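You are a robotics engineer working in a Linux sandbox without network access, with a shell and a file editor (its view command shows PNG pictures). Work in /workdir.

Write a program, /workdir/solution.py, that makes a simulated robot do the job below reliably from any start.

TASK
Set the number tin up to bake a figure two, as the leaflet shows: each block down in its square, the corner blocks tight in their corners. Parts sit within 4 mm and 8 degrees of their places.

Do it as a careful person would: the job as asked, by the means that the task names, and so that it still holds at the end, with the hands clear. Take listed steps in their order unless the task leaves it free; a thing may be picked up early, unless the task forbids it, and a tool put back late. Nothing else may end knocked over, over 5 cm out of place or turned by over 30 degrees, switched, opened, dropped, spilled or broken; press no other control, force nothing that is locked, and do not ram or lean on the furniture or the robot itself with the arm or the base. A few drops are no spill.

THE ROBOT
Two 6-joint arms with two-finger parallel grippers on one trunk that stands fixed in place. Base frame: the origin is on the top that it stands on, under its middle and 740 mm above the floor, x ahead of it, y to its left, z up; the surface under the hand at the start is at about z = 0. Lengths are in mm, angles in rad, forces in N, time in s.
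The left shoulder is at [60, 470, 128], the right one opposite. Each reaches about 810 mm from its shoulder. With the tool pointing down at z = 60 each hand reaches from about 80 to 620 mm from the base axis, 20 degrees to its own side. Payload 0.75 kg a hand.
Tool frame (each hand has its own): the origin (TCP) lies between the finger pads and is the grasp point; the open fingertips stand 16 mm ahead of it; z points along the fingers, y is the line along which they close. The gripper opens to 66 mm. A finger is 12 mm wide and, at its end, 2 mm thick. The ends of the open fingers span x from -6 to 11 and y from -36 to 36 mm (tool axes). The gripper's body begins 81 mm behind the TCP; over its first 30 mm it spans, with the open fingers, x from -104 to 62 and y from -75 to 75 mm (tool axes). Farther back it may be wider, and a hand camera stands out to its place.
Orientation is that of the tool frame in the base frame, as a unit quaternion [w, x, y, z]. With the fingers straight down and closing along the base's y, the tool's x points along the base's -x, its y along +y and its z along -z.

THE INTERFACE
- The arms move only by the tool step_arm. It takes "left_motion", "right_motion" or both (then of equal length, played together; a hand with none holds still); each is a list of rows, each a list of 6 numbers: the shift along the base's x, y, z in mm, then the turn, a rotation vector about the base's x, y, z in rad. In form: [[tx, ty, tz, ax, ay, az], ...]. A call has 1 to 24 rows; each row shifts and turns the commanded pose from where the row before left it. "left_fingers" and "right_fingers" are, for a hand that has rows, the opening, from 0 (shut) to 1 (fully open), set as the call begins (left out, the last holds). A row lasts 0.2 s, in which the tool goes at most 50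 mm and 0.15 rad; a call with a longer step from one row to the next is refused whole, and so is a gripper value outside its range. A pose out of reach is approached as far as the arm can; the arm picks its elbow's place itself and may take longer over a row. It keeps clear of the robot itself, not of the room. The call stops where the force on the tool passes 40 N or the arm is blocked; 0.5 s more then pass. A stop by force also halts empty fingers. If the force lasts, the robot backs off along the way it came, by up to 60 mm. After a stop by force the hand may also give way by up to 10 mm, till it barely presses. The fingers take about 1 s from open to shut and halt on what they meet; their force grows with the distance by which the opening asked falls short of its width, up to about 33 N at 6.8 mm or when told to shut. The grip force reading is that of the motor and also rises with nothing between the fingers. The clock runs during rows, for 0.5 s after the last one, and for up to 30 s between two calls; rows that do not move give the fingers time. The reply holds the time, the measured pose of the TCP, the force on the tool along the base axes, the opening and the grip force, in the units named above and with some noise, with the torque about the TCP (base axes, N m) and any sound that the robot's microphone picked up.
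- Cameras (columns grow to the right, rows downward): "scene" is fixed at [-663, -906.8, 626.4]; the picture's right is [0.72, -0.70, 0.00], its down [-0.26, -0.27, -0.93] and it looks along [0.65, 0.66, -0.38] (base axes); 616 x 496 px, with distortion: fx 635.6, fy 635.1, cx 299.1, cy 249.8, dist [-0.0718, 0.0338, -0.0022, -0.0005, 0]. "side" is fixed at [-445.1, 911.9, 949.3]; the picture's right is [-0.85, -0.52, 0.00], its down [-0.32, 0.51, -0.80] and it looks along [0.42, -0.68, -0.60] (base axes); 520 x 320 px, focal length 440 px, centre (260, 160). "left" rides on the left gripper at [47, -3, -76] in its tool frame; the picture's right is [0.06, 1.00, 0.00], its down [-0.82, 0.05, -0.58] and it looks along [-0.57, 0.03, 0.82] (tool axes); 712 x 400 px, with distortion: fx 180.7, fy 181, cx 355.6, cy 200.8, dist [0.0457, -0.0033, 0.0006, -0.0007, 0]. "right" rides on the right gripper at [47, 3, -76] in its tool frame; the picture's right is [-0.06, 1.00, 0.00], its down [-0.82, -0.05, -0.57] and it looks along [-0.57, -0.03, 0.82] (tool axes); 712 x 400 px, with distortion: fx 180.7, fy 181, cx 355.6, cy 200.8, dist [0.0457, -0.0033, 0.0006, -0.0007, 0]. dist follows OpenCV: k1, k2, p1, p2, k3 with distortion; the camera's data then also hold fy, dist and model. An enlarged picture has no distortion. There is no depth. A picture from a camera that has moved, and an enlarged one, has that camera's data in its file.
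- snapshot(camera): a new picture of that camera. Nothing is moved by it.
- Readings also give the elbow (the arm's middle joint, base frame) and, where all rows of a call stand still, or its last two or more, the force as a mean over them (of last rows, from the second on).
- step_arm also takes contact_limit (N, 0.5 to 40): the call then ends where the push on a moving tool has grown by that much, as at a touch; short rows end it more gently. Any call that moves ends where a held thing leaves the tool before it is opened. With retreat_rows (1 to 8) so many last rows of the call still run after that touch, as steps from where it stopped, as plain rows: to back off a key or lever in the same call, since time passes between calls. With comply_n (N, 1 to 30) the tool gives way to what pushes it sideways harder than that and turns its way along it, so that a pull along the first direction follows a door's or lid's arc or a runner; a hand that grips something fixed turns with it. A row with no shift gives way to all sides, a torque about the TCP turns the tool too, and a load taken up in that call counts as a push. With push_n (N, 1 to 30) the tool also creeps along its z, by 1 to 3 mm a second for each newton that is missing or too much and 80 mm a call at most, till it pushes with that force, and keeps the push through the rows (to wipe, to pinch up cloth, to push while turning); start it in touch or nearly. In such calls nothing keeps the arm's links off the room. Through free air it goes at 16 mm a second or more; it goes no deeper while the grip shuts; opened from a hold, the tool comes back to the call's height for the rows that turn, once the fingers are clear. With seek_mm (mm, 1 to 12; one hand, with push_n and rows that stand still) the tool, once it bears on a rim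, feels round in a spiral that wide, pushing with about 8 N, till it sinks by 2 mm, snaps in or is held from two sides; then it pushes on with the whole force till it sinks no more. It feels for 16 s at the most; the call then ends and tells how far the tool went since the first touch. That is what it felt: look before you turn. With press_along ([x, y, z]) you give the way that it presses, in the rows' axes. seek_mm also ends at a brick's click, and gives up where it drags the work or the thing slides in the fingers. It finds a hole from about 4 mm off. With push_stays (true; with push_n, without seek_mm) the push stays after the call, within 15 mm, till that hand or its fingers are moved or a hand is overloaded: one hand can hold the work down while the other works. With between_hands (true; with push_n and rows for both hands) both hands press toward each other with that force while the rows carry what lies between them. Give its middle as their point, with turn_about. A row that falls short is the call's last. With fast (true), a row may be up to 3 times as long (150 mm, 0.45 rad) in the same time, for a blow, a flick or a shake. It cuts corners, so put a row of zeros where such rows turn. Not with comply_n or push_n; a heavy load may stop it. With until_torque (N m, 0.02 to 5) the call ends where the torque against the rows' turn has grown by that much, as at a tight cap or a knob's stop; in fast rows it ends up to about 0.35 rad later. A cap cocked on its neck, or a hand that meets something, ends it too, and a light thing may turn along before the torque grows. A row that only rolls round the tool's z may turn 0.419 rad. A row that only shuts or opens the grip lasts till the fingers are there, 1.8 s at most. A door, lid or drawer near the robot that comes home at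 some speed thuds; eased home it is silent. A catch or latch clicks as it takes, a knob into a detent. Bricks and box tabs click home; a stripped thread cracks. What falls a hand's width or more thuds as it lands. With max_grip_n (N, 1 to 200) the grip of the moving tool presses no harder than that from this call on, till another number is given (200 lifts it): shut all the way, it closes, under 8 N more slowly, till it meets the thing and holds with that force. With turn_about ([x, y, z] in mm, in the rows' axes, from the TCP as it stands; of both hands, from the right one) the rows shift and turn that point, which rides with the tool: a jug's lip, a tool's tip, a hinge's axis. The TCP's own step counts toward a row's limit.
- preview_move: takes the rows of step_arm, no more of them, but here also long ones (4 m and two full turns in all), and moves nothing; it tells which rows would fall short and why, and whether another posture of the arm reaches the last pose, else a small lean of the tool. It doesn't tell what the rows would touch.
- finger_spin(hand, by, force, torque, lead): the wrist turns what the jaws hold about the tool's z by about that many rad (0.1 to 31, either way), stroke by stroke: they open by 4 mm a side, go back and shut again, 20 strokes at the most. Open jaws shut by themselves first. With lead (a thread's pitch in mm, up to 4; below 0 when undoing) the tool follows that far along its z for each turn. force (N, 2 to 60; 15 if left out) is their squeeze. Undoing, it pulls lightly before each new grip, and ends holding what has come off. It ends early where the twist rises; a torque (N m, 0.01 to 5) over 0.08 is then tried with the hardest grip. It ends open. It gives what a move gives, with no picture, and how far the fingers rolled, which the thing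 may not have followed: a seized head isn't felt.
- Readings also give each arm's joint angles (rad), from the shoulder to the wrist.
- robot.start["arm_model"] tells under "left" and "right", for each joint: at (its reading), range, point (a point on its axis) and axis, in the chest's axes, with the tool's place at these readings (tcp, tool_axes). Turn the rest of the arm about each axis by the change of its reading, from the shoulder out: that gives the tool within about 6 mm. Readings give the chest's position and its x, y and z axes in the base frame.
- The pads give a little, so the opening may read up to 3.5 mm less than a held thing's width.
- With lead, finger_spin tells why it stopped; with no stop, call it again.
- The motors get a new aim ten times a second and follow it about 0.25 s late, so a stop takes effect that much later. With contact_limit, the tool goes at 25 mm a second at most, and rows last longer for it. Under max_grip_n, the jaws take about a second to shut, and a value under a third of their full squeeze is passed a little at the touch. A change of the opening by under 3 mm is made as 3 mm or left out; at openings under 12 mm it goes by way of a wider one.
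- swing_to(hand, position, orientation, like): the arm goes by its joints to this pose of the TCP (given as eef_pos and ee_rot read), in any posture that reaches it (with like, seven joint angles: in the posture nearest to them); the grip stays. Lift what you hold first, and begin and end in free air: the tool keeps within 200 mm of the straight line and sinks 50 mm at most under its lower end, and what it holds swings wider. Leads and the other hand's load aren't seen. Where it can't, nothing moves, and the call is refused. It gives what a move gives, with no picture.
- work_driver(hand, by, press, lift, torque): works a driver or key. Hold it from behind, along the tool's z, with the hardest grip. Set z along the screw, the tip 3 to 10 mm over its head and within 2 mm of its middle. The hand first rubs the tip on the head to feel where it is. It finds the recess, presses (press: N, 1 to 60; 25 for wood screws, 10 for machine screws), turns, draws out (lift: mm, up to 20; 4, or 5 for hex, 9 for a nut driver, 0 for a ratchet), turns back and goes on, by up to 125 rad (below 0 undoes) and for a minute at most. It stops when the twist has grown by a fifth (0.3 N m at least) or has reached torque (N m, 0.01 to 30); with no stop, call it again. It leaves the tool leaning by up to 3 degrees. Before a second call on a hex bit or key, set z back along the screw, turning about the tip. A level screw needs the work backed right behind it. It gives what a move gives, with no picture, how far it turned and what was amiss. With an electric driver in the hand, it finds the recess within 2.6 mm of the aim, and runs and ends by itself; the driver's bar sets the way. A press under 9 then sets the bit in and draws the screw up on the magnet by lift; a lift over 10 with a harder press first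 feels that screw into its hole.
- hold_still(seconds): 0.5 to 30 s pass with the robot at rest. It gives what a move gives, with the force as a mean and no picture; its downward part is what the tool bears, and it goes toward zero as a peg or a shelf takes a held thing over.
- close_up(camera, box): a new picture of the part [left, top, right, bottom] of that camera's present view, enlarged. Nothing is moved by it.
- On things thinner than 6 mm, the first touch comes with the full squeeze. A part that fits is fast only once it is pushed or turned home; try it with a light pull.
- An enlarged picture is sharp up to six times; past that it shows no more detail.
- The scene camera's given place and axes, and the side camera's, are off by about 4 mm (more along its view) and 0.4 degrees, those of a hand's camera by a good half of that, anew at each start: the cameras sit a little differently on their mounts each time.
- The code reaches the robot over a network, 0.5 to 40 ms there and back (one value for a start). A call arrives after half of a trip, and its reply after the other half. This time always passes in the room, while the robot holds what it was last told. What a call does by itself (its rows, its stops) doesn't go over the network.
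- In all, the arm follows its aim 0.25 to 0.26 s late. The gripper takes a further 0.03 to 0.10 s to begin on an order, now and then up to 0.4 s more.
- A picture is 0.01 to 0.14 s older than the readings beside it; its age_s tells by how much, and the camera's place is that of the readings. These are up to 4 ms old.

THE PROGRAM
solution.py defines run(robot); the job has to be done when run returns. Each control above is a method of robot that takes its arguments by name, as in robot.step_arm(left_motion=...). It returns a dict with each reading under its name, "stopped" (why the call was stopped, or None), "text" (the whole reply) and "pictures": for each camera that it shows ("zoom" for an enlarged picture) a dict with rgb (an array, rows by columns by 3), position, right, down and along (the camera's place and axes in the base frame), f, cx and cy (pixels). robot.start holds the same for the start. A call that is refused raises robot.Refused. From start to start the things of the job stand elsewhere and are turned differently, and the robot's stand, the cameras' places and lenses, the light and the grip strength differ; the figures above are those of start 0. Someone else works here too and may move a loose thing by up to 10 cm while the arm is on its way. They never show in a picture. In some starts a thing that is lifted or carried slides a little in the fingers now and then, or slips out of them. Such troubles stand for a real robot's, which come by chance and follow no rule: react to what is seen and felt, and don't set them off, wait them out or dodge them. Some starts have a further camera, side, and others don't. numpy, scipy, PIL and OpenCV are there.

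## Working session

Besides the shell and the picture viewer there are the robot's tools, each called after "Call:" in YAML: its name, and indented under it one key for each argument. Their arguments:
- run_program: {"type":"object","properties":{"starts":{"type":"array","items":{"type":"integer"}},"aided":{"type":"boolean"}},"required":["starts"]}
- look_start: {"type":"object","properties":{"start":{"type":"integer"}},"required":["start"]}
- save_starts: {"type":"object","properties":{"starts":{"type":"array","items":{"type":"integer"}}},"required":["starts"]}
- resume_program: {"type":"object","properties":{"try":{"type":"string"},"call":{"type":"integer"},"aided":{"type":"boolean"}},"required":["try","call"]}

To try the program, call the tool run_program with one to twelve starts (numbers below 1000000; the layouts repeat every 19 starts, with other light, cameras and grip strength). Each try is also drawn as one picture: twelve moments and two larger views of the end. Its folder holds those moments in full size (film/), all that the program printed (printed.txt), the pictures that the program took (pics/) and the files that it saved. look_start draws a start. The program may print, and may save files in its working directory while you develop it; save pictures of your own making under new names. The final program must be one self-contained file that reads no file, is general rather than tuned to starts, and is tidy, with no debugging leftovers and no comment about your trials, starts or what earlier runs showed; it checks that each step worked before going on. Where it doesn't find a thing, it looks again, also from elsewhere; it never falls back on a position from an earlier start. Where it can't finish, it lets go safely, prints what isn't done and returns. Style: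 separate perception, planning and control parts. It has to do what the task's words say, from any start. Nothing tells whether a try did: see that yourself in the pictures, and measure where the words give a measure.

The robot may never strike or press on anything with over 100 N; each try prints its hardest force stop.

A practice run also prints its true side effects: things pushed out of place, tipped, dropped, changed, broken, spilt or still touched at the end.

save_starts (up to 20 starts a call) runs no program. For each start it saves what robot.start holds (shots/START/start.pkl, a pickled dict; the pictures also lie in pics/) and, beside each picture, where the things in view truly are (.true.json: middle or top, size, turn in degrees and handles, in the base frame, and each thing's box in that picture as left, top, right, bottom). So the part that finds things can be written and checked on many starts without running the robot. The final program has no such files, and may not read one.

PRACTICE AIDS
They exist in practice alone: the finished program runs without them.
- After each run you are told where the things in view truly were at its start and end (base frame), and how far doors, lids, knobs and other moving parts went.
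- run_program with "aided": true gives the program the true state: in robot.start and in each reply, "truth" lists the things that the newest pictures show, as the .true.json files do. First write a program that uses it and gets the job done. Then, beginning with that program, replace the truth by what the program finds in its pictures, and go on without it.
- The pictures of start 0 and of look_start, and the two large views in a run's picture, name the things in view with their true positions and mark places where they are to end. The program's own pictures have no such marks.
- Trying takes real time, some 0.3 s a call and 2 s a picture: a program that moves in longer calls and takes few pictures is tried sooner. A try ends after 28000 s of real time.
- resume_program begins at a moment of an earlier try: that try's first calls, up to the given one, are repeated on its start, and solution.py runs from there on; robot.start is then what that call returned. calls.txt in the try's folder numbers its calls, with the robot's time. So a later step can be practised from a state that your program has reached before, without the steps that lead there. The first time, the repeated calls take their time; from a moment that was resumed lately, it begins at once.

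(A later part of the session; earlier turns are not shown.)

View /tmp/v.png

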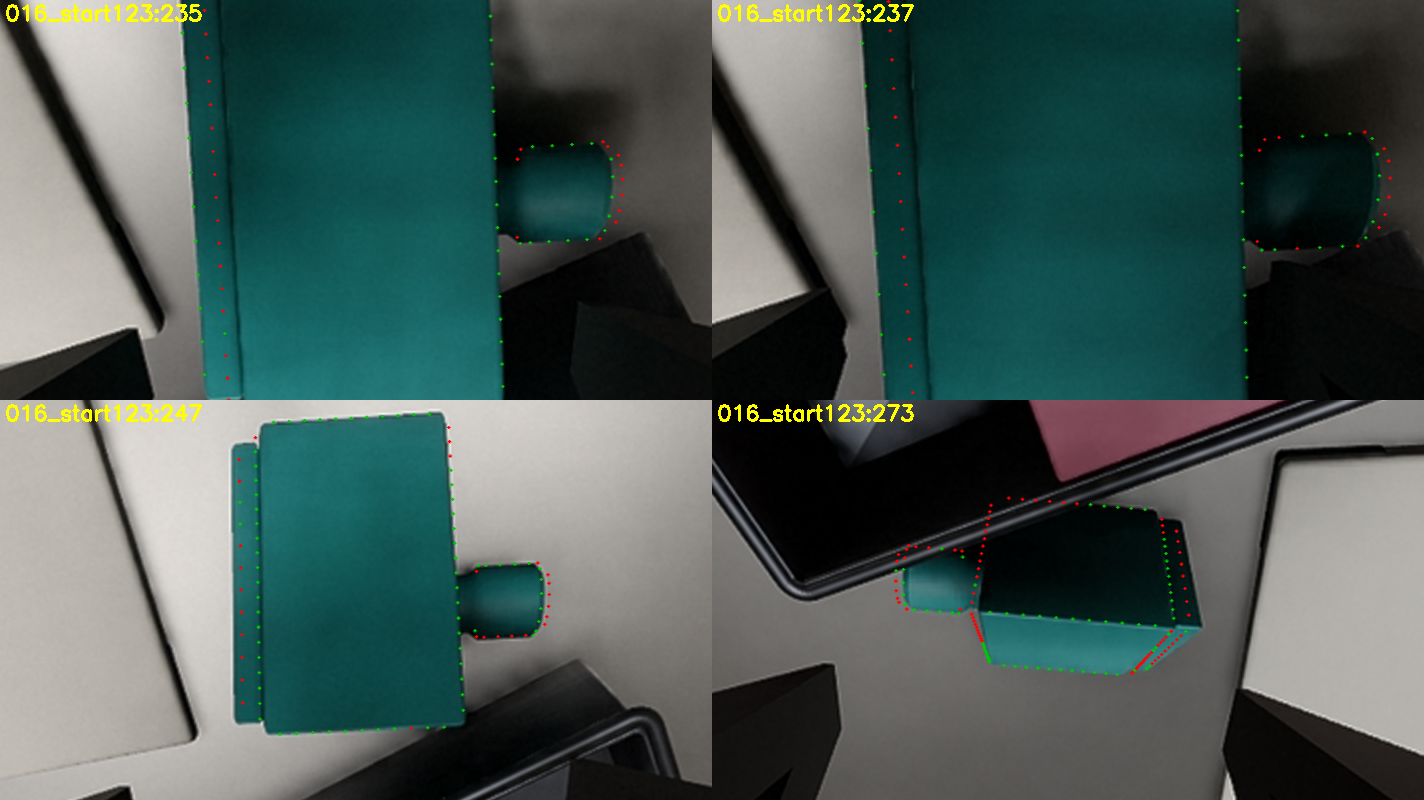

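```bash
cd /workdir/dev; wc -l p*.py z_dev.py; cat build.sh; cat p0_base.py p1_shapes.py
```

```text
   173 p0_base.py
   191 p1_shapes.py
   327 p2_see.py
   322 p3_find.py
   190 p4_plan.py
   332 p4b_route.py
   167 p5_control.py
   483 p6_job.py
    33 z_dev.py
  2218 total
#!/bin/sh
# build.sh: development build;  build.sh final: without the development lines
cd /workdir/dev
P="p0_base.py p1_shapes.py p2_see.py p3_find.py p4_plan.py p4b_route.py p5_control.py p6_job.py"
if [ "$1" = final ]; then cat $P | grep -v '#dev$' > ../solution.py; else cat $P ${1:-z_dev.py} > ../solution.py; fi
python -m py_compile ../solution.py && wc -l ../solution.py
"""Sets the number tin up for a figure two with two arms and their hand cameras.

Lengths are in mm and angles in rad. A pose is a 4 x 4 matrix. The parts of this file:
geometry, the things' shapes, perception, planning, control, and the job itself.
"""
from dataclasses import astuple, dataclass
from functools import cached_property, lru_cache
from itertools import chain, product

import cv2
import numpy as np
from scipy.ndimage import gaussian_filter1d, grey_opening
from scipy.spatial import ConvexHull
from scipy.spatial.transform import Rotation

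# ======================================================================================
# Geometry
# ======================================================================================

X, Y, Z = np.eye(3)
DEG = np.pi / 180


def length(v):
    return np.linalg.norm(v, axis=-1)


def dot(a, b):
    return np.sum(a * b, -1)


def unit(v):
    return np.asarray(v, float) / np.maximum(length(v), 1e-12)[..., None]


def turn(vector):
    """The rotation matrix of a rotation vector."""
    return Rotation.from_rotvec(vector).as_matrix()


def about(axis, angles):
    """The rotation about an axis by an angle, or a stack of them."""
    return turn(np.multiply.outer(angles, axis))


def turn_vector(matrix):
    return Rotation.from_matrix(matrix).as_rotvec()


def angle_between(a, b):
    return np.arccos(np.clip(dot(unit(a), unit(b)), -1, 1))


def turn_between(a, b):
    """The smallest rotation that takes direction a to direction b."""
    return turn(unit(np.cross(a, b) + 1e-9 * X) * angle_between(a, b))


def wrap(angle, period=2 * np.pi):
    return (angle + period / 2) % period - period / 2


def pose(position=(0, 0, 0), rotation=np.eye(3)):
    """One pose, or a stack of them if positions or rotations are stacked."""
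    stack = np.broadcast_shapes(np.shape(position)[:-1], np.shape(rotation)[:-2])
    result = np.zeros(stack + (4, 4))
    result[..., :3, :3], result[..., :3, 3], result[..., 3, 3] = rotation, position, 1
    return result


def flat_pose(x, y, z, yaw):
    return pose((x, y, z), turn(Z * yaw))


def inverse(t):
    return np.linalg.inv(t)


def rotate(t, vectors):
    return np.asarray(vectors, float) @ np.swapaxes(t[..., :3, :3], -1, -2)


def apply(t, points):
    """Points of a pose's frame in the outer frame; a stack of poses gives a stack of them."""
    return rotate(t, points) + (t[..., None, :3, 3] if np.ndim(points) > 1 else t[..., :3, 3])


def shifted(t, shift):
    return pose(t[..., :3, 3] + shift, t[..., :3, :3])


def turned(t, spin, pivot):
    """Pose t turned by a rotation vector about a point."""
    return pose(pivot - turn(spin) @ pivot, turn(spin)) @ t


def yaw_of(t):
    return float(np.arctan2(t[1, 0] - t[0, 1], t[0, 0] + t[1, 1]))


def tilt_of(t):
    return angle_between(t[..., :3, 2], Z)


def difference(a, b):
    """The shift and the turn (a rotation vector) that take pose a to pose b."""
    return b[:3, 3] - a[:3, 3], turn_vector(b[:3, :3] @ a[:3, :3].T)


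def blend(a, b, share):
    shift, spin = difference(a, b)
    return pose(a[:3, 3] + share * shift, turn(share * spin) @ a[:3, :3])


def grid(*axes):
    return np.stack(np.meshgrid(*axes, indexing="ij"), -1).reshape(-1, len(axes)).astype(float)


def spaced(a, b, step, margin=0.0):
    """Points along the segment from a to b that keep a margin from its ends."""
    a, b = np.asarray(a, float), np.asarray(b, float)
    count = max(2, round((length(b - a) - 2 * margin) / step) + 1)
    return a + np.linspace(margin, length(b - a) - margin, count)[:, None] * unit(b - a)


def compass(count):
    """Level unit vectors, evenly spread."""
    angles = np.arange(count) * 2 * np.pi / count
    return np.c_[np.cos(angles), np.sin(angles), np.zeros(count)]


class Solid:
    """The convex hull of some corners."""

    def __init__(self, corners):
        self.corners = np.asarray(corners, float)
        planes = np.unique(np.round(ConvexHull(self.corners).equations, 4) + 0.0, axis=0)
        self.normals, self.offsets = planes[:, :3], -planes[:, 3]

    @classmethod
    def prism(cls, outline, low, high):
        return cls([(p[0], p[1], z) for z in (low, high) for p in outline])

    @classmethod
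    def box(cls, xs, ys, zs):
        return cls(grid(xs, ys, zs))

    def distance(self, points):
        """A lower bound of the points' distance from the solid, below 0 inside it."""
        return np.max(points @ self.normals.T - self.offsets, -1)

    def hides(self, eye, points, grow):
        """Whether the solid, grown on all sides, lies between the eye and each point."""
        rate = (points - eye) @ self.normals.T
        rate[np.abs(rate) < 1e-9] = 1e-9
        crossing = (self.offsets + grow - self.normals @ eye) / rate
        enter = np.max(np.where(rate < 0, crossing, 0.0), -1)
        leave = np.min(np.where(rate > 0, crossing, 1.0), -1)
        return enter < leave

    def edges(self):
        """Each edge as its two ends and the normals of the two faces that meet in it."""
        on_face = np.abs(self.corners @ self.normals.T - self.offsets) < 0.1
        for i, j in zip(*np.triu_indices(len(self.corners), 1)):
            faces = self.normals[on_face[i] & on_face[j]]
            if len(faces) == 2:
                yield self.corners[i], self.corners[j], faces[0], faces[1]

    @cached_property
    def wire(self):
        """Points along all edges."""
        return np.unique(np.vstack([spaced(a, b, 12) for a, b, _, _ in self.edges()]), axis=0)


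# ======================================================================================
# Shapes
# ======================================================================================

PITCH = 52.0            # of the tin's squares
TIN_FLOOR = 4.0         # heights above the table
TIN_RIB = 5.5
TIN_RIM = 50.0
BOARD_TOP = 8.0         # of the boards that the blocks come on
BLOCK_HALF = 25.5
BLOCK_FOOT = 3.7        # heights above a block's underside
BLOCK_TOP = 45.0
KNOB_TOP = 66.0
KNOB_RADIUS = 7.5
FINGER_TIP = 16.0       # ahead of the TCP
FULL_OPENING = 66.0
PAD = np.array([3.0, 0.0, 8.0])     # where the fingers hold a knob's middle, in the tool's frame

# How a line of a shape shows in a picture.
EDGE = 0                # any change of colour
CURVE = 1               # the same, but only where it is the shape's outline
SHADE = 2               # dark inside and light outside
RIM = 3                 # the same, but only where it is the shape's outline
RIDGE = 4               # a thin light line


class Shape:
    """Solids that fill a thing, and points along the lines that it shows in a picture.

    Each line is (points, tangents, one face's normal, the other's, rounding radius, kind).
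    """

    def __init__(self, solids, lines):
        self.solids = solids
        self.corners = np.vstack([solid.corners for solid in solids])
        self.middle = solids[0].corners.mean(0)
        self.points, self.tangents, self.first, self.second = (
            np.vstack([np.broadcast_to(line[i], line[0].shape) for line in lines])
            for i in range(4))
        self.radii, self.kinds = (
            np.concatenate([np.full(len(line[0]), line[i]) for line in lines]) for i in (4, 5))

    def facing(self, eyes):
        """Which line points show from each eye, and which of them are on the outline."""
        first, second = (eyes @ normals.T > dot(normals, self.points)
                         for normals in (self.first, self.second))
        outline = first != second
        shows = first | second | (self.kinds == SHADE)
        return np.where(np.isin(self.kinds, (CURVE, RIM)), outline, shows), outline

    def lines_from(self, eye):
        """Points, tangents, outward directions, kinds and outline flags of what the eye sees."""
        shows, outline = self.facing(eye)
        middle = self.first + self.second
        axis = self.points - (self.radii / (1 + dot(self.first, self.second)))[:, None] * middle
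        grazing = unit(np.cross(axis - eye, self.tangents))
        grazing *= np.sign(dot(grazing, middle))[:, None]
        outward = np.where(outline[:, None], grazing, unit(middle))
        points = axis + self.radii[:, None] * outward
        for solid in self.solids:
            shows &= (self.kinds == RIM) | ~solid.hides(eye, points, -0.4)
        return tuple(a[shows] for a in (points, self.tangents, outward, self.kinds, outline))


def lines_of(solid, step, margin, radius=0.0, wanted=lambda a, b: True):
    return [(spaced(a, b, step, min(margin, length(b - a) / 3)), unit(b - a), n, m, radius, EDGE)
            for a, b, n, m in solid.edges() if wanted(a, b)]


class BlockShape(Shape):
    """A block on an inset foot with a knob on top. Its origin is its square's middle, below."""

    def __init__(self, name, tint, outline, foot, knob, turns):
        self.name, self.tint = name, tint
        self.knob = np.array([*knob, 0.0])
        self.symmetries = pose(rotation=about(Z, np.arange(turns) * 2 * np.pi / turns))
        self.body = Solid.prism(outline, BLOCK_FOOT, BLOCK_TOP)
        foot, ring = Solid.prism(foot, 0, BLOCK_FOOT), compass(16)
        head = Solid.prism(self.knob + KNOB_RADIUS * ring, 51.5, 64)
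        neck = Solid.prism(self.knob + 5.75 * ring, BLOCK_TOP, KNOB_TOP)
        lines = lines_of(self.body, 3.3, 4, 0.5)
        lines += lines_of(foot, 5, 5, 0.5, lambda a, b: a[2] == b[2] == 0)
        around = np.cross(Z, ring)
        lines += [(self.knob + 6 * ring + KNOB_TOP * Z, around, Z, unit(ring + Z), 0, EDGE),
                  (self.knob + KNOB_RADIUS * ring + 64 * Z, around, unit(ring + Z), ring, 0, EDGE),
                  (self.knob + KNOB_RADIUS * ring + 51.5 * Z, around, -Z, ring, 0, CURVE),
                  (self.knob + 5.75 * ring + BLOCK_TOP * Z, around, ring, ring, 0, EDGE)]
        lines += [(spaced(a, b, 3, 1.5), Z, n, m, KNOB_RADIUS, CURVE)
                  for a, b, n, m in head.edges() if a[2] != b[2]]
        super().__init__([self.body, foot, head, neck], lines)
        self.wire = np.vstack([self.body.wire, foot.wire, head.corners[::4]])
        self.inside = np.vstack([self.middle + 0.75 * (self.body.corners - self.middle),
                                 self.knob + 57 * Z])

    def nearest_twin(self, at, other):
        """Of the poses that look the same as this one, the nearest to another, and its angle to it."""
        twins = at @ self.symmetries
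        angles = length(turn_vector(twins[:, :3, :3] @ other[:3, :3].T))
        return twins[np.argmin(angles)], angles.min()

    def resting_attitudes(self, count):
        """The rotations that set it on its foot and on each side, turned all round the upright."""
        spins = about(Z, np.arange(count) * 2 * np.pi / count)
        return [spins @ turn_between(down, -Z)
                for down in (-Z, *(n for n in self.body.normals if abs(n[2]) < 0.5))]


def square_shape():
    corners = grid((-1, 1), (-1, 1))
    return BlockShape("square", 1, BLOCK_HALF * corners, 24.0 * corners, (0, 0), 4)


def corner_shape():
    """Half a square, with its right angle at (-x, -y)."""
    outline = [(-25.4, -25.4), (24.8, -25.4), (-25.4, 24.8)]
    foot = [(-24, -24), (21.9, -24), (-24, 21.9)]
    return BlockShape("corner", -1, outline, foot, (-10.4, -10.4), 1)


def tin_shape():
    """The tin's x runs from the figure's foot to its head; its origin is on the table."""
    half = np.array([2.5, 1.5, 0]) * PITCH
    solids, lines = [], []
    for out in compass(4).round():
        along = np.cross(Z, out)
        middle, side = out * half, along * half
        solids.append(Solid([middle + a * out + b * (side + 4 * along) + c * Z
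                             for a, b, c in grid((0, 4), (-1, 1), (0, TIN_RIM))]))
        wall = spaced(middle - side, middle + side, 4, 5)
        lines += [(wall - 0.8 * out + (TIN_FLOOR + 0.6) * Z, along, -out, -out, 0, SHADE),
                  (wall + 4.9 * out + TIN_RIM * Z, along, out, Z, 2, RIM)]
    for across, along, count in ((X, Y, 5), (Y, X, 3)):
        for i in range(1, count):
            middle = (i - count / 2) * PITCH * across + TIN_RIB * Z
            rib = spaced(middle - along * half, middle + along * half, 4, 4)
            lines.append((rib, along, Z, Z, 0, RIDGE))
    return Shape(solids, lines)


def leaflet_shape():
    """A sheet that leans back, toward +x, on a prop; its origin is the middle of its foot."""
    stand = Solid([(x, y, z) for y in (-210, 210) for x, z in ((0, 0), (134, 265), (193, 0))])
    return Shape([stand], lines_of(stand, 10, 10, 0, lambda a, b: max(a[0], b[0]) < 150))


@lru_cache
def fingers_shape(opening):
    """Both fingers in the tool's frame. Sections are x from, x to, y from, y to and z."""
    taper = ((-2, 8.5, 0, 1.5, FINGER_TIP), (-22, 20, 5, 23, -37))
    belly = ((-22, 21, 5, 23, -37), (-25, 26, 5, 24, -43), (-25, 26, 5, 24, -50),
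             (-20, 20, 5, 28, -76))
    outline = (((8.4, 1.1, FINGER_TIP), (11.9, 11.9, -4), X),
               ((8.4, 0.1, FINGER_TIP), (-1.6, 0.1, FINGER_TIP), -Y),
               ((-1.6, 0.1, FINGER_TIP), (-8.8, 2.1, -4), -Y))
    solids, lines, out = [], [], Y * opening / 2
    for side in ((1, 1, 1), (1, -1, 1)):
        solids += [Solid([(out + (x, y, s[4])) * side for s in part for x in s[:2] for y in s[2:4]])
                   for part in (taper, belly)]
        for a, b, normal in outline:
            a, b, normal = (out + a) * side, (out + b) * side, normal * side
            lines.append((spaced(a, b, 1.5, 2), unit(b - a), normal, normal, 0, SHADE))
    return Shape(solids, lines)


SQUARE, CORNER = square_shape(), corner_shape()
TIN, LEAFLET = tin_shape(), leaflet_shape()


@dataclass(eq=False)
class Thing:
    shape: Shape
    pose: np.ndarray

    @property
    def middle(self):
        return apply(self.pose, self.shape.middle)

    @property
    def lowest(self):
        return apply(self.pose, self.shape.corners)[:, 2].min()

    def distance(self, points):
        local = apply(inverse(self.pose), points)
        return np.min([solid.distance(local) for solid in self.shape.solids], 0)

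    def hides(self, eye, points, grow):
        back = inverse(self.pose)
        eye, points = apply(back, eye), apply(back, points)
        return np.any([solid.hides(eye, points, grow) for solid in self.shape.solids], 0)
```

```bash
cd /workdir/dev; cat p2_see.py
```

```text
# ======================================================================================
# Perception
# ======================================================================================

TINT_LIMIT = 0.06       # a block's colour begins here
DARK = 22               # below this brightness a picture tells neither colours nor edges for sure
SOFT_EDGE = 1.7         # by how many mm the shading may shift a rounded edge within the outline
DIRECTIONS = 8          # of the edges that a search tells apart


def sample(image, pixels):
    """The image's values at fractional pixels, which come in an array of rows."""
    pixels = pixels.astype(np.float32)
    return cv2.remap(image, pixels[..., 0], pixels[..., 1], cv2.INTER_LINEAR,
                     borderMode=cv2.BORDER_REPLICATE)


class Bias:
    """By how much a hand is really off what its motors tell.

    sag turns it and rise lifts it in the base frame; offset shifts its fingers before its camera.
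    """

    def __init__(self):
        self.sag, self.rise, self.offset = np.eye(3), 0.0, np.zeros(3)
        self.levelled_at = None     # the reading at which sag and rise were last found
        self.first = None           # what they were found to be the first time

    def true(self, reading):
        """Where the fingers are at a reading of the tool's pose."""
        return pose(reading[..., :3, 3] + self.rise * Z,
                    self.sag @ reading[..., :3, :3]) @ pose(self.offset)

    def as_read(self, tool):
        tool = tool @ pose(-self.offset)
        return pose(tool[..., :3, 3] - self.rise * Z, self.sag.T @ tool[..., :3, :3])

    def doubt(self, reading):
        """0 where the hand was last levelled, and up to 1 far from there."""
        if self.levelled_at is None:
            return 1.0
        shift, spin = difference(self.levelled_at, reading)
        return min(length(shift) / 250 + length(spin) / 1.5, 1.0)

    def level(self, reading, seen):
        """Takes up that a thing seen at this pose stands level on the table; returns its pose."""
        before_hand = inverse(self.true(reading)) @ seen
        self.sag = turn_between(seen[:3, 2], Z) @ self.sag
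        self.rise -= (self.true(reading) @ before_hand)[2, 3]
        self.levelled_at, self.first = reading, self.first or (self.sag, self.rise)
        return self.true(reading) @ before_hand

    def forget(self):
        """Goes back to what was found the first time."""
        if self.first:
            (self.sag, self.rise), self.levelled_at = self.first, None


class View:
    """A picture of a hand's camera, with where the hand and its fingers were."""

    def __init__(self, picture, reading, opening, bias, white=None):
        axes = np.c_[picture["right"], picture["down"], picture["along"]]
        camera = pose(picture["position"], Rotation.from_matrix(axes).as_matrix())
        self.mount = inverse(reading) @ camera
        self.reading, self.opening, self.bias = reading, opening, bias
        self.focal = np.array([picture["f"], picture.get("fy", picture["f"])])
        self.centre = np.array([picture["cx"], picture["cy"]])
        self.distortion = picture.get("dist")
        self.rgb = np.asarray(picture["rgb"], np.float32)
        self.size = np.array(self.rgb.shape[1::-1])
        self.white = self.find_white() if white is None else white
        self.locate()

    def locate(self):
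        """Places tool and camera by what is now known of the hand's bias."""
        self.tool = self.bias.true(self.reading)
        self.camera = self.tool @ pose(-self.bias.offset) @ self.mount
        self.eye = self.camera[:3, 3]
        self.fingers = Thing(fingers_shape(round(self.opening)), self.tool)
        self.free = ~self.cover([self.fingers], round(self.focal[0] / 60))

    def find_white(self):
        """The colour that grey things have in this picture."""
        colours = self.rgb[::3, ::3].reshape(-1, 3) + 1
        light = colours.mean(1)
        plain = (np.ptp(colours, axis=1) < 0.25 * light) & (light > 60) & (light < 240)
        return np.median(colours[plain] / light[plain, None], 0) if plain.any() else np.ones(3)

    @cached_property
    def tint(self):
        """Above 0 where the picture is pink, below 0 where it is teal."""
        red, green, _ = cv2.split(cv2.GaussianBlur(self.rgb / self.white, (0, 0), 0.8))
        return ((red - green) / (red + green + 30)).astype(np.float32)

    @cached_property
    def vivid(self):
        """The pixels that can show nothing grey."""
        return np.abs(self.tint) > 2.5 * TINT_LIMIT

    @cached_property
    def brightness(self):
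        return cv2.GaussianBlur(self.rgb, (0, 0), 1.0).max(2)

    @cached_property
    def edge_distances(self):
        """For each direction, how many pixels away the nearest edge of that direction is."""
        smooth = cv2.GaussianBlur(self.rgb, (0, 0), 1.0)
        across, down = cv2.Sobel(smooth, -1, 1, 0), cv2.Sobel(smooth, -1, 0, 1)
        edges = cv2.Canny(across.astype(np.int16), down.astype(np.int16), 10, 22, L2gradient=True)
        slope = np.arctan2(2 * dot(across, down), dot(across, across) - dot(down, down)) / 2
        step = np.pi / DIRECTIONS
        return np.array([cv2.distanceTransform(
            np.uint8((edges == 0) | (np.abs(wrap(slope + np.pi / 2 - i * step, np.pi)) > step)),
            cv2.DIST_L2, 3) for i in range(DIRECTIONS)])

    def project(self, points):
        local = (points - self.eye) @ self.camera[:3, :3]
        flat = local[..., :2] / np.maximum(local[..., 2:], 1e-3)
        if self.distortion is not None:
            k1, k2, p1, p2, _ = self.distortion
            x, y = flat[..., 0], flat[..., 1]
            r = np.minimum(x * x + y * y, 6.5)
            gain = 1 + k1 * r + k2 * r * r
            flat = np.stack([x * gain + 2 * p1 * x * y + p2 * (r + 2 * x * x),
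                             y * gain + 2 * p2 * x * y + p1 * (r + 2 * y * y)], -1)
        return flat * self.focal + self.centre

    def scale(self, point):
        """Pixels to the mm at a point."""
        return self.focal[0] / max((point - self.eye) @ self.camera[:3, 2], 30.0)

    def frames(self, pixels, margin=3):
        return np.all((pixels >= margin) & (pixels < self.size - 1 - margin), -1)

    def cells(self, pixels):
        """The rows and columns to look pixels up with."""
        whole = np.clip(pixels + 0.5, 0, self.size - 1).astype(int)
        return whole[..., 1], whole[..., 0]

    def sees(self, points, obstacles=()):
        seen = self.frames(self.project(points))
        for thing in (self.fingers, *obstacles):
            if seen.any():
                seen[seen] = ~thing.hides(self.eye, points[seen], 1.0 if thing is self.fingers else 0.3)
        return seen

    def cover(self, things, grow=0):
        """The pixels that these things take up, with a margin of so many more."""
        mask = np.zeros(self.size[::-1], np.uint8)
        for thing in things:
            for solid in thing.shape.solids:
                points = apply(thing.pose, solid.wire)
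                points = points[(points - self.eye) @ self.camera[:3, 2] > 5]
                if len(points) > 2:
                    pixels = np.clip(self.project(points), -20000, 20000).round().astype(np.int32)
                    cv2.fillConvexPoly(mask, cv2.convexHull(pixels), 1)
        return cv2.dilate(mask, np.ones((2 * grow + 1,) * 2, np.uint8)) > 0


@dataclass
class Fit:
    """A thing's pose as a picture shows it."""
    pose: np.ndarray
    hits: int           # line points that lie on a line of the picture
    support: float      # their share of those that should show

    @property
    def merit(self):
        return self.hits * self.support


@dataclass
class Matches:
    """Points on a shape's lines, and where across those lines a picture has them."""
    points: np.ndarray
    across: np.ndarray      # directions in the picture
    gaps: np.ndarray        # pixels along those
    found: np.ndarray
    weights: np.ndarray     # less on lines that are seen end on or lie in the dark
    reach: np.ndarray       # pixels that were searched

    def __add__(self, other):
        return Matches(*map(np.concatenate, zip(astuple(self), astuple(other)))) if other else self


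def match_lines(view, shape, at, obstacles, reach):
    """Looks across each line of a shape at this pose, reach mm far, for its picture."""
    lines = shape.lines_from(apply(inverse(at), view.eye))
    points = apply(at, lines[0])
    seen = view.frames(view.project(points)) if obstacles is None else view.sees(points, obstacles)
    if shape is TIN:
        seen &= ~view.vivid[view.cells(view.project(points))] & ((lines[3] != RIM) | (reach < 2.3))
    if not seen.any():
        return None
    points, (_, tangents, outward, kinds, outline) = points[seen], (a[seen] for a in lines)
    pixels, scale = view.project(points), view.scale(points.mean(0))
    run = (view.project(points + 0.3 * rotate(at, tangents)) - pixels) / 0.3
    along = unit(run)
    across = along[:, ::-1] * (-1, 1)
    inward = dot(view.project(points + 0.3 * rotate(at, outward)) - pixels, across) < 0
    across[inward] *= -1

    soft = (kinds == EDGE) & ~outline
    reach = np.maximum(2.0, scale * np.where(soft, max(reach, SOFT_EDGE), reach))
    step = 0.5 if reach.max() < 7 else 1.0
    rims = kinds == RIM         # the light streaks on them are wiped out, gleam pixels to each side
    gleam = 1.3 * view.scale(points[rims].mean(0)) if rims.any() else 0
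    span = np.ceil(reach.max() + 4 + gleam)
    offsets = np.arange(-span, span + 0.1, step)
    track = pixels[:, None] + across[:, None] * offsets[:, None]
    colours = np.mean([sample(view.rgb, track + side * along[:, None]) for side in (-1, 0, 1)], 0)
    colours[rims] = grey_opening(colours[rims], (1, 2 * round(gleam / step) + 1, 1))
    slopes = gaussian_filter1d(colours, 0.9 / step, 1, order=1) / step
    response = np.where(np.isin(kinds, (SHADE, RIM))[:, None], slopes.mean(2), length(slopes) / 1.5)
    ridges, width = kinds == RIDGE, max(1.1, 0.6 * scale) / step
    response[ridges] = -gaussian_filter1d(colours[ridges].mean(2), width, 1, order=2) * width ** 2
    found, favour = response > 1.5, 1
    if isinstance(shape, BlockShape):
        response = np.sqrt(response)
        tints = shape.tint * sample(view.tint, track)
        fading = -gaussian_filter1d(np.clip(tints, 0, 2.5 * TINT_LIMIT), 1.2 / step, 1, order=1) / step
        favour = 1 + 100 * (outline & (reach > 3))[:, None] * np.maximum(fading, 0) / np.maximum(response, 1)
        # An outline lies where the block's colour ends, not beyond a dark gap.
        colour = gaussian_filter1d(shape.tint * (colours / view.white) @ (1, -1, 0), 0.7 / step, 1)
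        kept = np.roll(colour / np.maximum(np.maximum.accumulate(colour, 1), 4), round(2 / step), 1)
        kept = np.where(outline[:, None], np.clip(kept / 0.6, 0, 1), 1)
        favour = favour * kept
        found &= np.roll(tints > TINT_LIMIT / 2, round(2 / step), 1) & (kept > 0.2)
    found &= (response >= np.roll(response, 1, 1)) & (response >= np.roll(response, -1, 1))
    distance = offsets / reach[:, None]
    worth = np.where(found & (np.abs(distance) <= 1), response * favour, 0)
    rows, best = np.arange(len(points)), np.argmax(worth * np.exp(-0.5 * distance ** 2), 1)
    before, peak, after = (response[rows, best + i] for i in (-1, 0, 1))
    between = np.clip(0.5 * (before - after) / np.minimum(before - 2 * peak + after, -1e-6), -1, 1)
    found = worth[rows, best] > 0
    lit = found | (sample(view.brightness, track[:, np.abs(offsets) <= 4]).max(1) > DARK)
    weights = np.clip(length(run) / scale, 0.2, 1) * np.where(lit, 1, 0.2)
    return Matches(points, across, offsets[best] + step * between, found, weights, reach)


def fit_shape(view, shape, guess, obstacles, reach, leeway, riders=()):
    """Moves a shape from a guessed pose till its lines lie on those of the picture.

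    reach (mm) is how far the lines are first looked for. leeway tells how far the guess may
    be off: in mm along, and in rad about, the base's three axes. With obstacles None, not
    even the fingers count as hiding anything. riders are things in the shape's frame that
    go along with it and help with their lines.
    """
    at, stiffness = guess, np.diag(1 / np.asarray(leeway, float) ** 2)
    middle = shape.points.mean(0)
    for stage in (*(reach * 0.6 ** np.arange(np.log(1.2 / reach) / np.log(0.6))), 1.0, 0.8):
        aboard = [Thing(rider.shape, at @ rider.pose) for rider in riders]
        lines = own = match_lines(view, shape, at, obstacles + aboard if aboard else obstacles, stage)
        if own is None:
            return Fit(at, 0, 0.0)
        for rider in aboard:
            others = [Thing(shape, at), *obstacles, *(other for other in aboard if other is not rider)]
            lines = lines + match_lines(view, rider.shape, rider.pose, others, stage)
        pivot = apply(at, middle)
        pixels, slack = view.project(lines.points), lines.reach / 4
        pull = np.stack([dot(view.project(lines.points + 0.1 * axis) - pixels, lines.across)
                         for axis in np.eye(3)], -1) / 0.1
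        rows = np.c_[pull, np.cross(lines.points - pivot, pull)]
        moved = np.r_[pivot - apply(guess, middle), difference(guess, at)[1]]
        misses = lines.gaps / 2
        for _ in range(6):
            weights = lines.found * lines.weights / (slack ** 2 + misses ** 2) / 2
            change = np.linalg.solve(rows.T @ (rows * weights[:, None]) + stiffness,
                                     rows.T @ (weights * lines.gaps) - stiffness @ moved)
            misses = lines.gaps - rows @ change
        at = shifted(turned(at, change[3:], pivot), change[:3])
    hits = own.weights @ (own.found & (np.abs(misses) < 2 * slack)[:len(own.found)])
    return Fit(at, round(hits), hits / own.weights.sum())


def line_scores(view, shape, poses, blocked, tolerance, every=4):
    """For each pose, how many line points have an edge of the picture near, and how many show."""
    points, tangents = shape.points[::every], shape.tangents[::every]
    near, showing = np.zeros((2, len(poses)))
    for i in range(0, len(poses), 2000):
        some = poses[i:i + 2000]
        eyes = np.einsum("nji,nj->ni", some[:, :3, :3], view.eye - some[:, :3, 3])
        pixels = view.project(apply(some, points))
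        run = view.project(apply(some, points + tangents)) - pixels
        direction = np.round(np.arctan2(run[..., 1], run[..., 0]) * DIRECTIONS / np.pi).astype(int)
        cells = view.cells(pixels)
        shows = shape.facing(eyes)[0][:, ::every] & view.frames(pixels) & ~blocked[cells]
        limit = max(2.0, tolerance * view.scale(some[:, :3, 3].mean(0)))
        distance = view.edge_distances[(direction % DIRECTIONS, *cells)]
        near[i:i + 2000] = np.sum(shows * np.maximum(1 - distance / limit, 0), 1)
        showing[i:i + 2000] = shows.sum(1)
    return near, showing


def best_apart(poses, scores, points, count, apart):
    """The best poses, of which no two put all the points within so many mm of each other."""
    order = np.argsort(-scores)[:4000]
    placed, chosen = apply(poses[order], points), []
    while len(order) and len(chosen) < count:
        chosen.append(poses[order[0]])
        far = length(placed - placed[0]).max(1) > apart
        order, placed = order[far], placed[far]
    return chosen


def find_flat(view, shape, places, yaws, obstacles, tolerance, leeway):
    """Searches for a thing that stands level on the table at one of these places."""
    spots = np.c_[places, np.zeros(len(places))]
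    poses = pose(spots[:, None], about(Z, yaws)[None]).reshape(-1, 4, 4)
    blocked = ~view.free | view.vivid | view.cover(obstacles)
    near, showing = line_scores(view, shape, poses, blocked, tolerance, len(shape.points) // 100)
    guesses = best_apart(poses, near / (showing + 20), shape.corners, 8, 2 * tolerance)
    fits = [fit_shape(view, shape, guess, obstacles, 2 * tolerance, leeway) for guess in guesses]
    return polished(view, shape, best_fit(fits), obstacles, leeway)


def best_fit(fits):
    return max(fits, key=lambda fit: fit.merit)


def polished(view, shape, fit, obstacles, leeway):
    """A fit made anew from where it ended, for as long as that makes it better."""
    while (again := fit_shape(view, shape, fit.pose, obstacles, 6, leeway)).merit > 1.03 * fit.merit:
        fit = again
    return fit
```

```bash
cd /workdir/dev; cat p3_find.py
```

```text
def find_fingers(views):
    """How far the fingers lie from where the views have them, in the tool's frame."""
    fits = [fit_shape(view, view.fingers.shape, view.tool, None, 7, (4, 4, 4, 1e-4, 1e-4, 1e-4))
            for view in views]
    offsets = [apply(inverse(view.tool), fit.pose[:3, 3])
               for view, fit in zip(views, fits) if fit.support > 0.75]
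    return np.median(offsets, 0) if offsets else np.zeros(3)


def on_right_squares(view, fit, obstacles, leeway):
    """Shifts a fit of the tin by whole squares, for as long as that makes it better."""
    while True:
        other = best_fit([fit_shape(view, TIN, fit.pose @ pose(PITCH * way), obstacles, 6, leeway)
                          for way in compass(4)])
        if other.merit <= 1.03 * fit.merit:
            return fit
        fit = polished(view, TIN, other, obstacles, leeway)


def find_tin(view, obstacles):
    """Searches all that the picture shows of the table for the tin."""
    places = grid(np.arange(80, 520, 8), np.arange(-300, 300, 8))
    places = places[view.frames(view.project(np.c_[places, np.zeros(len(places))]))]
    if not len(places):
        return None
    leeway = (30, 30, 10, 0.1, 0.1, 0.1)
    fit = find_flat(view, TIN, places, np.arange(-40, 41, 4) * DEG, obstacles, 8, leeway)
    fit = on_right_squares(view, fit, obstacles, leeway)
    print(f"      tin anywhere hits {fit.hits} support {fit.support:.2f} at {fit.pose[:3, 3].round()}")  #dev
    return fit if fit.support > 0.6 and fit.hits > 120 and tilt_of(fit.pose) < 12 * DEG else None


def find_tin_again(view, last, obstacles, placed):
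    """Finds the tin, with the blocks that are placed in it, within half a square of its last pose."""
    doubt = view.bias.doubt(view.reading)
    leeway = np.array([2, 2, 1.2, 0.008, 0.008, 0.015]) + doubt * np.array([6, 6, 4, 0.03, 0.03, 0.03])
    riders = [Thing(block.shape, inverse(last) @ block.pose) for block in placed]
    fit = fit_shape(view, TIN, last, obstacles, 3.5, leeway, riders)
    if fit.support < 0.85:
        print(f"      tin near hits {fit.hits} support {fit.support:.2f} doubt {doubt:.2f}")  #dev
        steps = np.arange(-24, 25, 4)
        far = find_flat(view, TIN, last[:2, 3] + grid(steps, steps),
                        yaw_of(last) + np.arange(-8, 9, 2) * DEG, obstacles + placed, 4, 2 * leeway)
        for other in (fit_shape(view, TIN, far.pose, obstacles, 3.5, leeway, riders), far):
            if other.merit > (1.3 - 0.25 * doubt) * fit.merit:
                fit = other
    print(f"      tin hits {fit.hits} support {fit.support:.2f} moved {(fit.pose[:3, 3] - last[:3, 3]).round(1)} {(difference(last, fit.pose)[1] / DEG).round(1)}")  #dev
    return fit if fit.support > 0.65 and fit.hits > 12 + 30 * doubt else None


def find_leaflet(view, tin):
    """Searches beyond the head end of the tin for the leaflet."""
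    places = tin.pose[:2, 3] + grid(np.arange(130, 330, 10), np.arange(-200, 201, 10))
    fit = find_flat(view, LEAFLET, places, np.arange(-30, 31, 3) * DEG, [tin], 10,
                    (20, 20, 3, 0.01, 0.01, 0.1))
    return fit if fit.support > 0.45 and fit.hits > 30 else None


@lru_cache
def search_attitudes(shape):
    """Rotations of a block, from likely to unlikely: resting, leaning, and all of them."""
    def spun(downs, count):
        spins = about(Z, np.arange(count) * 2 * np.pi / count)
        return [spins @ turn_between(down, -Z) for down in downs]

    def without_twins(attitudes):
        likeness = [np.einsum("nij,ij->n", attitudes, twin[:3, :3] @ turn([0.1, 0.2, 0.3]))
                    for twin in shape.symmetries]
        return attitudes[np.argmax(likeness, 0) == 0]

    heights, angles = np.linspace(-0.99, 0.99, 90), 2.4 * np.arange(90)
    sphere = np.c_[np.sqrt(1 - heights ** 2)[:, None] * np.c_[np.cos(angles), np.sin(angles)], heights]
    kinds = shape.resting_attitudes(36), spun(0.27 * compass(6) - Z, 28), spun(sphere, 20)
    return [without_twins(np.vstack(kind)) for kind in kinds]


class BlockSearch:
    """Finds the blocks of one shape in one picture, one after the other."""

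    def __init__(self, view, shape, obstacles):
        self.view, self.shape, self.obstacles = view, shape, list(obstacles)
        self.coloured = shape.tint * view.tint > TINT_LIMIT
        self.bare = ~self.coloured & (view.brightness > DARK)

    def cover(self, *shapes, grow=0):
        return self.view.cover([thing for thing in self.obstacles if thing.shape in shapes], grow)

    def all(self, level, thorough):
        """The blocks, other than the obstacles, that rest at about this height."""
        view, found = self.view, []
        spots = grid(*(np.arange(-450, 450, 3) + middle for middle in view.eye[:2]), [level + 22])
        spots = spots[(spots[:, 0] > -80) & (spots[:, 0] < 700) & (np.abs(spots[:, 1]) < 525)]
        spots = spots[view.frames(view.project(spots))]
        spots = spots[self.coloured[view.cells(view.project(spots))]]
        spots = spots[view.sees(spots, [thing for thing in self.obstacles if thing.shape is LEAFLET])]
        while len(spots):
            left = np.uint8(self.coloured & view.free & ~self.cover(SQUARE, CORNER, grow=2))
            depth = cv2.distanceTransform(left, cv2.DIST_L2, 3)[view.cells(view.project(spots))]
            depth /= view.focal[0] / ((spots - view.eye) @ view.camera[:3, 2])
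            if depth.max() < 7:
                break
            apart = length(spots - spots[np.argmax(depth)])
            fit = self.best_at(spots[(apart < 36) & (depth > 3)], level, thorough)
            if fit is not None:
                found.append(Thing(self.shape, fit.pose))
                self.obstacles.append(found[-1])
            spots = spots[apart > (6 if fit else 25)]
        return found

    def best_at(self, spots, level, thorough):
        best, most = None, 0.55
        for attitudes in search_attitudes(self.shape)[:3 if thorough else 2]:
            if most < 0.8:
                for fit in self.fits_at(spots[::1 + len(attitudes) // 400], level, attitudes):
                    worth = self.worth(fit)
                    if worth > most and self.stands_out(fit):
                        best, most = fit, worth
        return best

    def stands_out(self, fit):
        """Whether the colour ends round a fit, as it does not on a coloured floor."""
        block = [Thing(self.shape, fit.pose)]
        inner, outer = (self.view.cover(block, round(mm * self.view.scale(block[0].middle))) for mm in (4, 12))
        around = outer & ~inner & self.view.free & ~self.cover(self.shape, grow=2)
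        return np.sum(self.coloured & around) <= 0.6 * around.sum()

    def fits_at(self, spots, level, attitudes):
        """Fits from the likeliest poses that have the block's middle on the rays to these spots."""
        view, shape = self.view, self.shape
        heights = level - np.min(attitudes[:, 2] @ (shape.corners - shape.middle).T, 1)
        shares = (heights - view.eye[2]) / (spots[0, 2] - view.eye[2])
        middles = view.eye + shares[:, None, None] * (spots - view.eye)
        poses = pose(middles - (attitudes @ shape.middle)[:, None], attitudes[:, None]).reshape(-1, 4, 4)
        blocked = ~view.free | self.cover(SQUARE, CORNER)
        allowed = self.coloured | blocked | self.cover(TIN)
        pixels = view.project(apply(poses, shape.inside))
        poses = poses[np.sum(view.frames(pixels) & ~allowed[view.cells(pixels)], 1) <= 1]
        if not len(poses):
            return []
        near, showing = line_scores(view, shape, poses, blocked, 4.5, 3)
        guesses = best_apart(poses, near / (showing + 8), shape.inside, 12, 7)
        return [self.refit(guess, 5, (10, 10, 5, 0.2, 0.2, 0.2)) for guess in guesses]

    def refit(self, guess, reach, leeway=None):
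        """leeway is as for fit_shape; left out, it grows with the reach."""
        leeway = leeway or (2 * reach, 2 * reach, 5, *[0.025 * reach] * 3)
        return fit_shape(self.view, self.shape, guess, self.obstacles, reach, leeway)

    def refits(self, guess):
        return [self.refit(guess, reach) for reach in (2, 4, 7)]

    def best_of(self, fits, head_start=0.0):
        """The pose of the worthiest fit, and its worth. Of nearly equal ones the first is taken."""
        worths = np.array([self.worth(fit) for fit in fits])
        print("        worths", worths.round(2)) if head_start else None  #dev
        best = np.argmax(worths > worths.max() - 0.025) if worths[0] < worths.max() - head_start else 0
        return fits[best].pose, worths[best]

    def worth(self, fit):
        """Near 1 for a fit whose lines are all there and that is coloured all over."""
        thing, view = Thing(self.shape, fit.pose), self.view
        pixels = np.argwhere(view.cover([thing])[::4, ::4] & view.free[::4, ::4])[:, ::-1] * 4
        if len(pixels) < 10 or thing.lowest < -15:
            return 0.0
        grey = pixels[self.bare[pixels[:, 1], pixels[:, 0]]]
        rays = np.c_[(grey - view.centre) / view.focal, np.ones(len(grey))] @ view.camera[:3, :3].T
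        depth = (thing.middle - view.eye) @ view.camera[:3, 2]
        bare = view.sees(view.eye + depth * rays, self.obstacles).sum() / len(pixels)
        inside = apply(fit.pose, self.shape.inside)
        sunk = max([0] + [-other.distance(inside).min() for other in self.obstacles])
        return 1.08 * fit.support * fit.hits / (fit.hits + 12) - 3 * max(bare - 0.04, 0) - 0.05 * sunk


class Scene:
    """What is known of the things on the table."""

    def __init__(self, fixtures):
        self.fixtures, self.tin, self.leaflet = fixtures, None, None
        self.blocks = []        # all that are known and not in a hand
        self.placed = {}        # those of them that were seen to sit in a place, by place

    def things(self, without=None):
        return [thing for thing in (self.tin, self.leaflet, *self.blocks)
                if thing is not None and thing is not without]

    def obstacles(self, without=None):
        return self.fixtures + self.things(without)

    def loose(self, shape=None):
        return [block for block in self.blocks
                if block not in self.placed.values() and shape in (None, block.shape)]

    def loosen(self, block):
        self.placed = {place: other for place, other in self.placed.items() if other is not block}

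    def drop(self, block):
        """Forgets a block."""
        self.loosen(block)
        self.blocks = [other for other in self.blocks if other is not block]

    def in_tin(self, at):
        """A pose in the tin's frame."""
        return inverse(self.tin.pose) @ at

    def holds(self, point, margin=0.0):
        """Whether a point lies over the tin's floor, or within a margin of it."""
        apart = np.abs(apply(inverse(self.tin.pose), point)[:2])
        return np.all(apart - margin < (2.5 * PITCH, 1.5 * PITCH))

    def missing(self):
        """The shapes of which fewer blocks are known than the figure takes."""
        return [shape for shape in (SQUARE, CORNER)
                if sum(block.shape is shape for block in self.blocks) < 4]

    def take_tin(self, view, fit):
        """Levels the hand by the tin, and moves what is in and by the tin along with it."""
        seen = view.bias.level(view.reading, fit.pose)
        view.locate()
        if self.tin is not None:
            along = [block for block in self.blocks if self.holds(block.middle)]
            if self.leaflet is not None and length(seen[:3, 3] - self.tin.pose[:3, 3]) < 35:
                along.append(self.leaflet)
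            for thing in along:
                thing.pose = seen @ self.in_tin(thing.pose)
        self.tin = Thing(TIN, seen)

    def see_tin(self, view, load=None, anywhere=False, least=0.0):
        """Whether the picture shows the tin with at least this support; brings it up to date."""
        held = [Thing(load.shape, view.tool @ load.pose)] if load else []
        fit = find_tin(view, held) if anywhere else find_tin_again(
            view, self.tin.pose, self.loose() + held, list(self.placed.values()))
        if fit is None or fit.support < least:
            return False
        self.take_tin(view, fit)
        return True

    def shown_share(self, view, block):
        """How much of a block the picture should show."""
        points = block.shape.lines_from(apply(inverse(block.pose), view.eye))[0]
        return view.sees(apply(block.pose, points[::3]), self.things(block)).mean()

    def see_block(self, view, block, least=0.6):
        """Whether the picture shows a block about where it was; brings its pose up to date."""
        search = BlockSearch(view, block.shape, self.things(block))
        seen, worth = search.best_of(search.refits(block.pose))
        print(f"      {block.shape.name} at {block.middle.round(0)} worth {worth:.2f} moved {(seen[:3, 3] - block.pose[:3, 3]).round(1)} {(difference(block.pose, seen)[1] / DEG).round(1)}")  #dev
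        if worth > least:
            block.pose = seen
        return worth > least

    def see_seated(self, view, block, place):
        """Like see_block, for a block at a place in the tin: it lies flat there, or tipped up by a rib."""
        search = BlockSearch(view, block.shape, self.things(block))
        seat = block.shape.nearest_twin(self.tin.pose @ place.pose, block.pose)[0]
        flat = max((search.refit(seat, reach, (2, 2, 0.2, 0.003, 0.003, 0.03)) for reach in (2.5, 5)),
                   key=search.worth)
        guesses = (seat @ pose(3 * side + 1.4 * Z, turn(np.cross(side, Z) * 3.4 * DEG)) for side in compass(4))
        tipped = [search.refit(guess, 2.5, (2, 2, 0.5, 0.03, 0.03, 0.03)) for guess in guesses]
        tipped = [fit for fit in tipped if place.has_room_for(self.in_tin(fit.pose))]
        seen, worth = search.best_of([flat, *tipped], 0.06)
        if worth > 0.55:
            block.pose = seen
        return worth > 0.55

    def tells_of(self, view, block):
        """Blocks in the tin are only told apart in a picture that was matched to the tin."""
        among = self.holds(block.middle) or any(length(other.middle - block.middle) < 28
                                                for other in self.placed.values())
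        return not among or view.bias.doubt(view.reading) < 0.02

    def see_blocks(self, view, thorough=False):
        """Brings the loose blocks in a picture up to date and adds new ones; returns those seen."""
        seen, unseen = [], {}
        for block in filter(lambda block: self.tells_of(view, block), self.loose()):
            shown = self.shown_share(view, block)
            if shown > 0.4 and self.see_block(view, block, 0.72):
                seen.append(block)
            else:
                unseen[block] = shown
        self.blocks = [block for block in self.blocks if block not in unseen]
        found = []
        for level in (5.0, TIN_RIM) if thorough else (5.0,):
            for shape in (SQUARE, CORNER):
                found += BlockSearch(view, shape, self.things() + found).all(level, thorough)
        found = [block for block in found if self.tells_of(view, block)]
        for block, shown in unseen.items():
            same = [new for new in found if new.shape is block.shape
                    and length(new.middle - block.middle) < 30]
            if same:
                block.pose = block.shape.nearest_twin(same[0].pose, block.pose)[0]
                found.remove(same[0])
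                seen.append(block)
            if same or shown < 0.75:
                self.blocks.append(block)
            print(f"      unseen {block.shape.name} {block.middle.round(0)} tilt {tilt_of(block.pose) / DEG:.0f} shown {shown:.2f} again {bool(same)}") if shown >= 0.4 or same else None  #dev
        for new in found:  #dev
            print(f"      new {new.shape.name} {new.middle.round(0)} tilt {tilt_of(new.pose) / DEG:.0f}")  #dev
        self.blocks += found
        return seen + found

    def see_held(self, view, load, steady=True):
        """Whether the picture shows the load, a block in the tool's frame; brings it up to date.

        A steady load is taken to be where it was unless it clearly looks otherwise.
        """
        search, last = BlockSearch(view, load.shape, self.things()), view.tool @ load.pose
        same = search.refit(last, 1.5, (0.6, 0.6, 0.6, 0.01, 0.01, 0.01))
        seen, worth = search.best_of([same, *search.refits(last)], 0.06 * steady)
        if worth < 0.6:
            print(f"      held near worth {worth:.2f}")  #dev
            pad = apply(view.tool, PAD)
            spins = rotate(view.tool, grid([0], np.arange(-90, 91, 10), (-12, 0, 12)) * DEG)
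            swung = search.best_of([search.refit(turned(last, spin, pad), 6) for spin in spins])
            if swung[1] > max(worth + 0.15, 0.68):
                seen, worth = swung
        moved = difference(load.pose, inverse(view.tool) @ seen)  #dev
        print(f"      held worth {worth:.2f} moved {moved[0].round(1)} {(moved[1] / DEG).round(1)}")  #dev
        if worth > 0.5:
            load.pose = inverse(view.tool) @ seen
        return worth > 0.5
```

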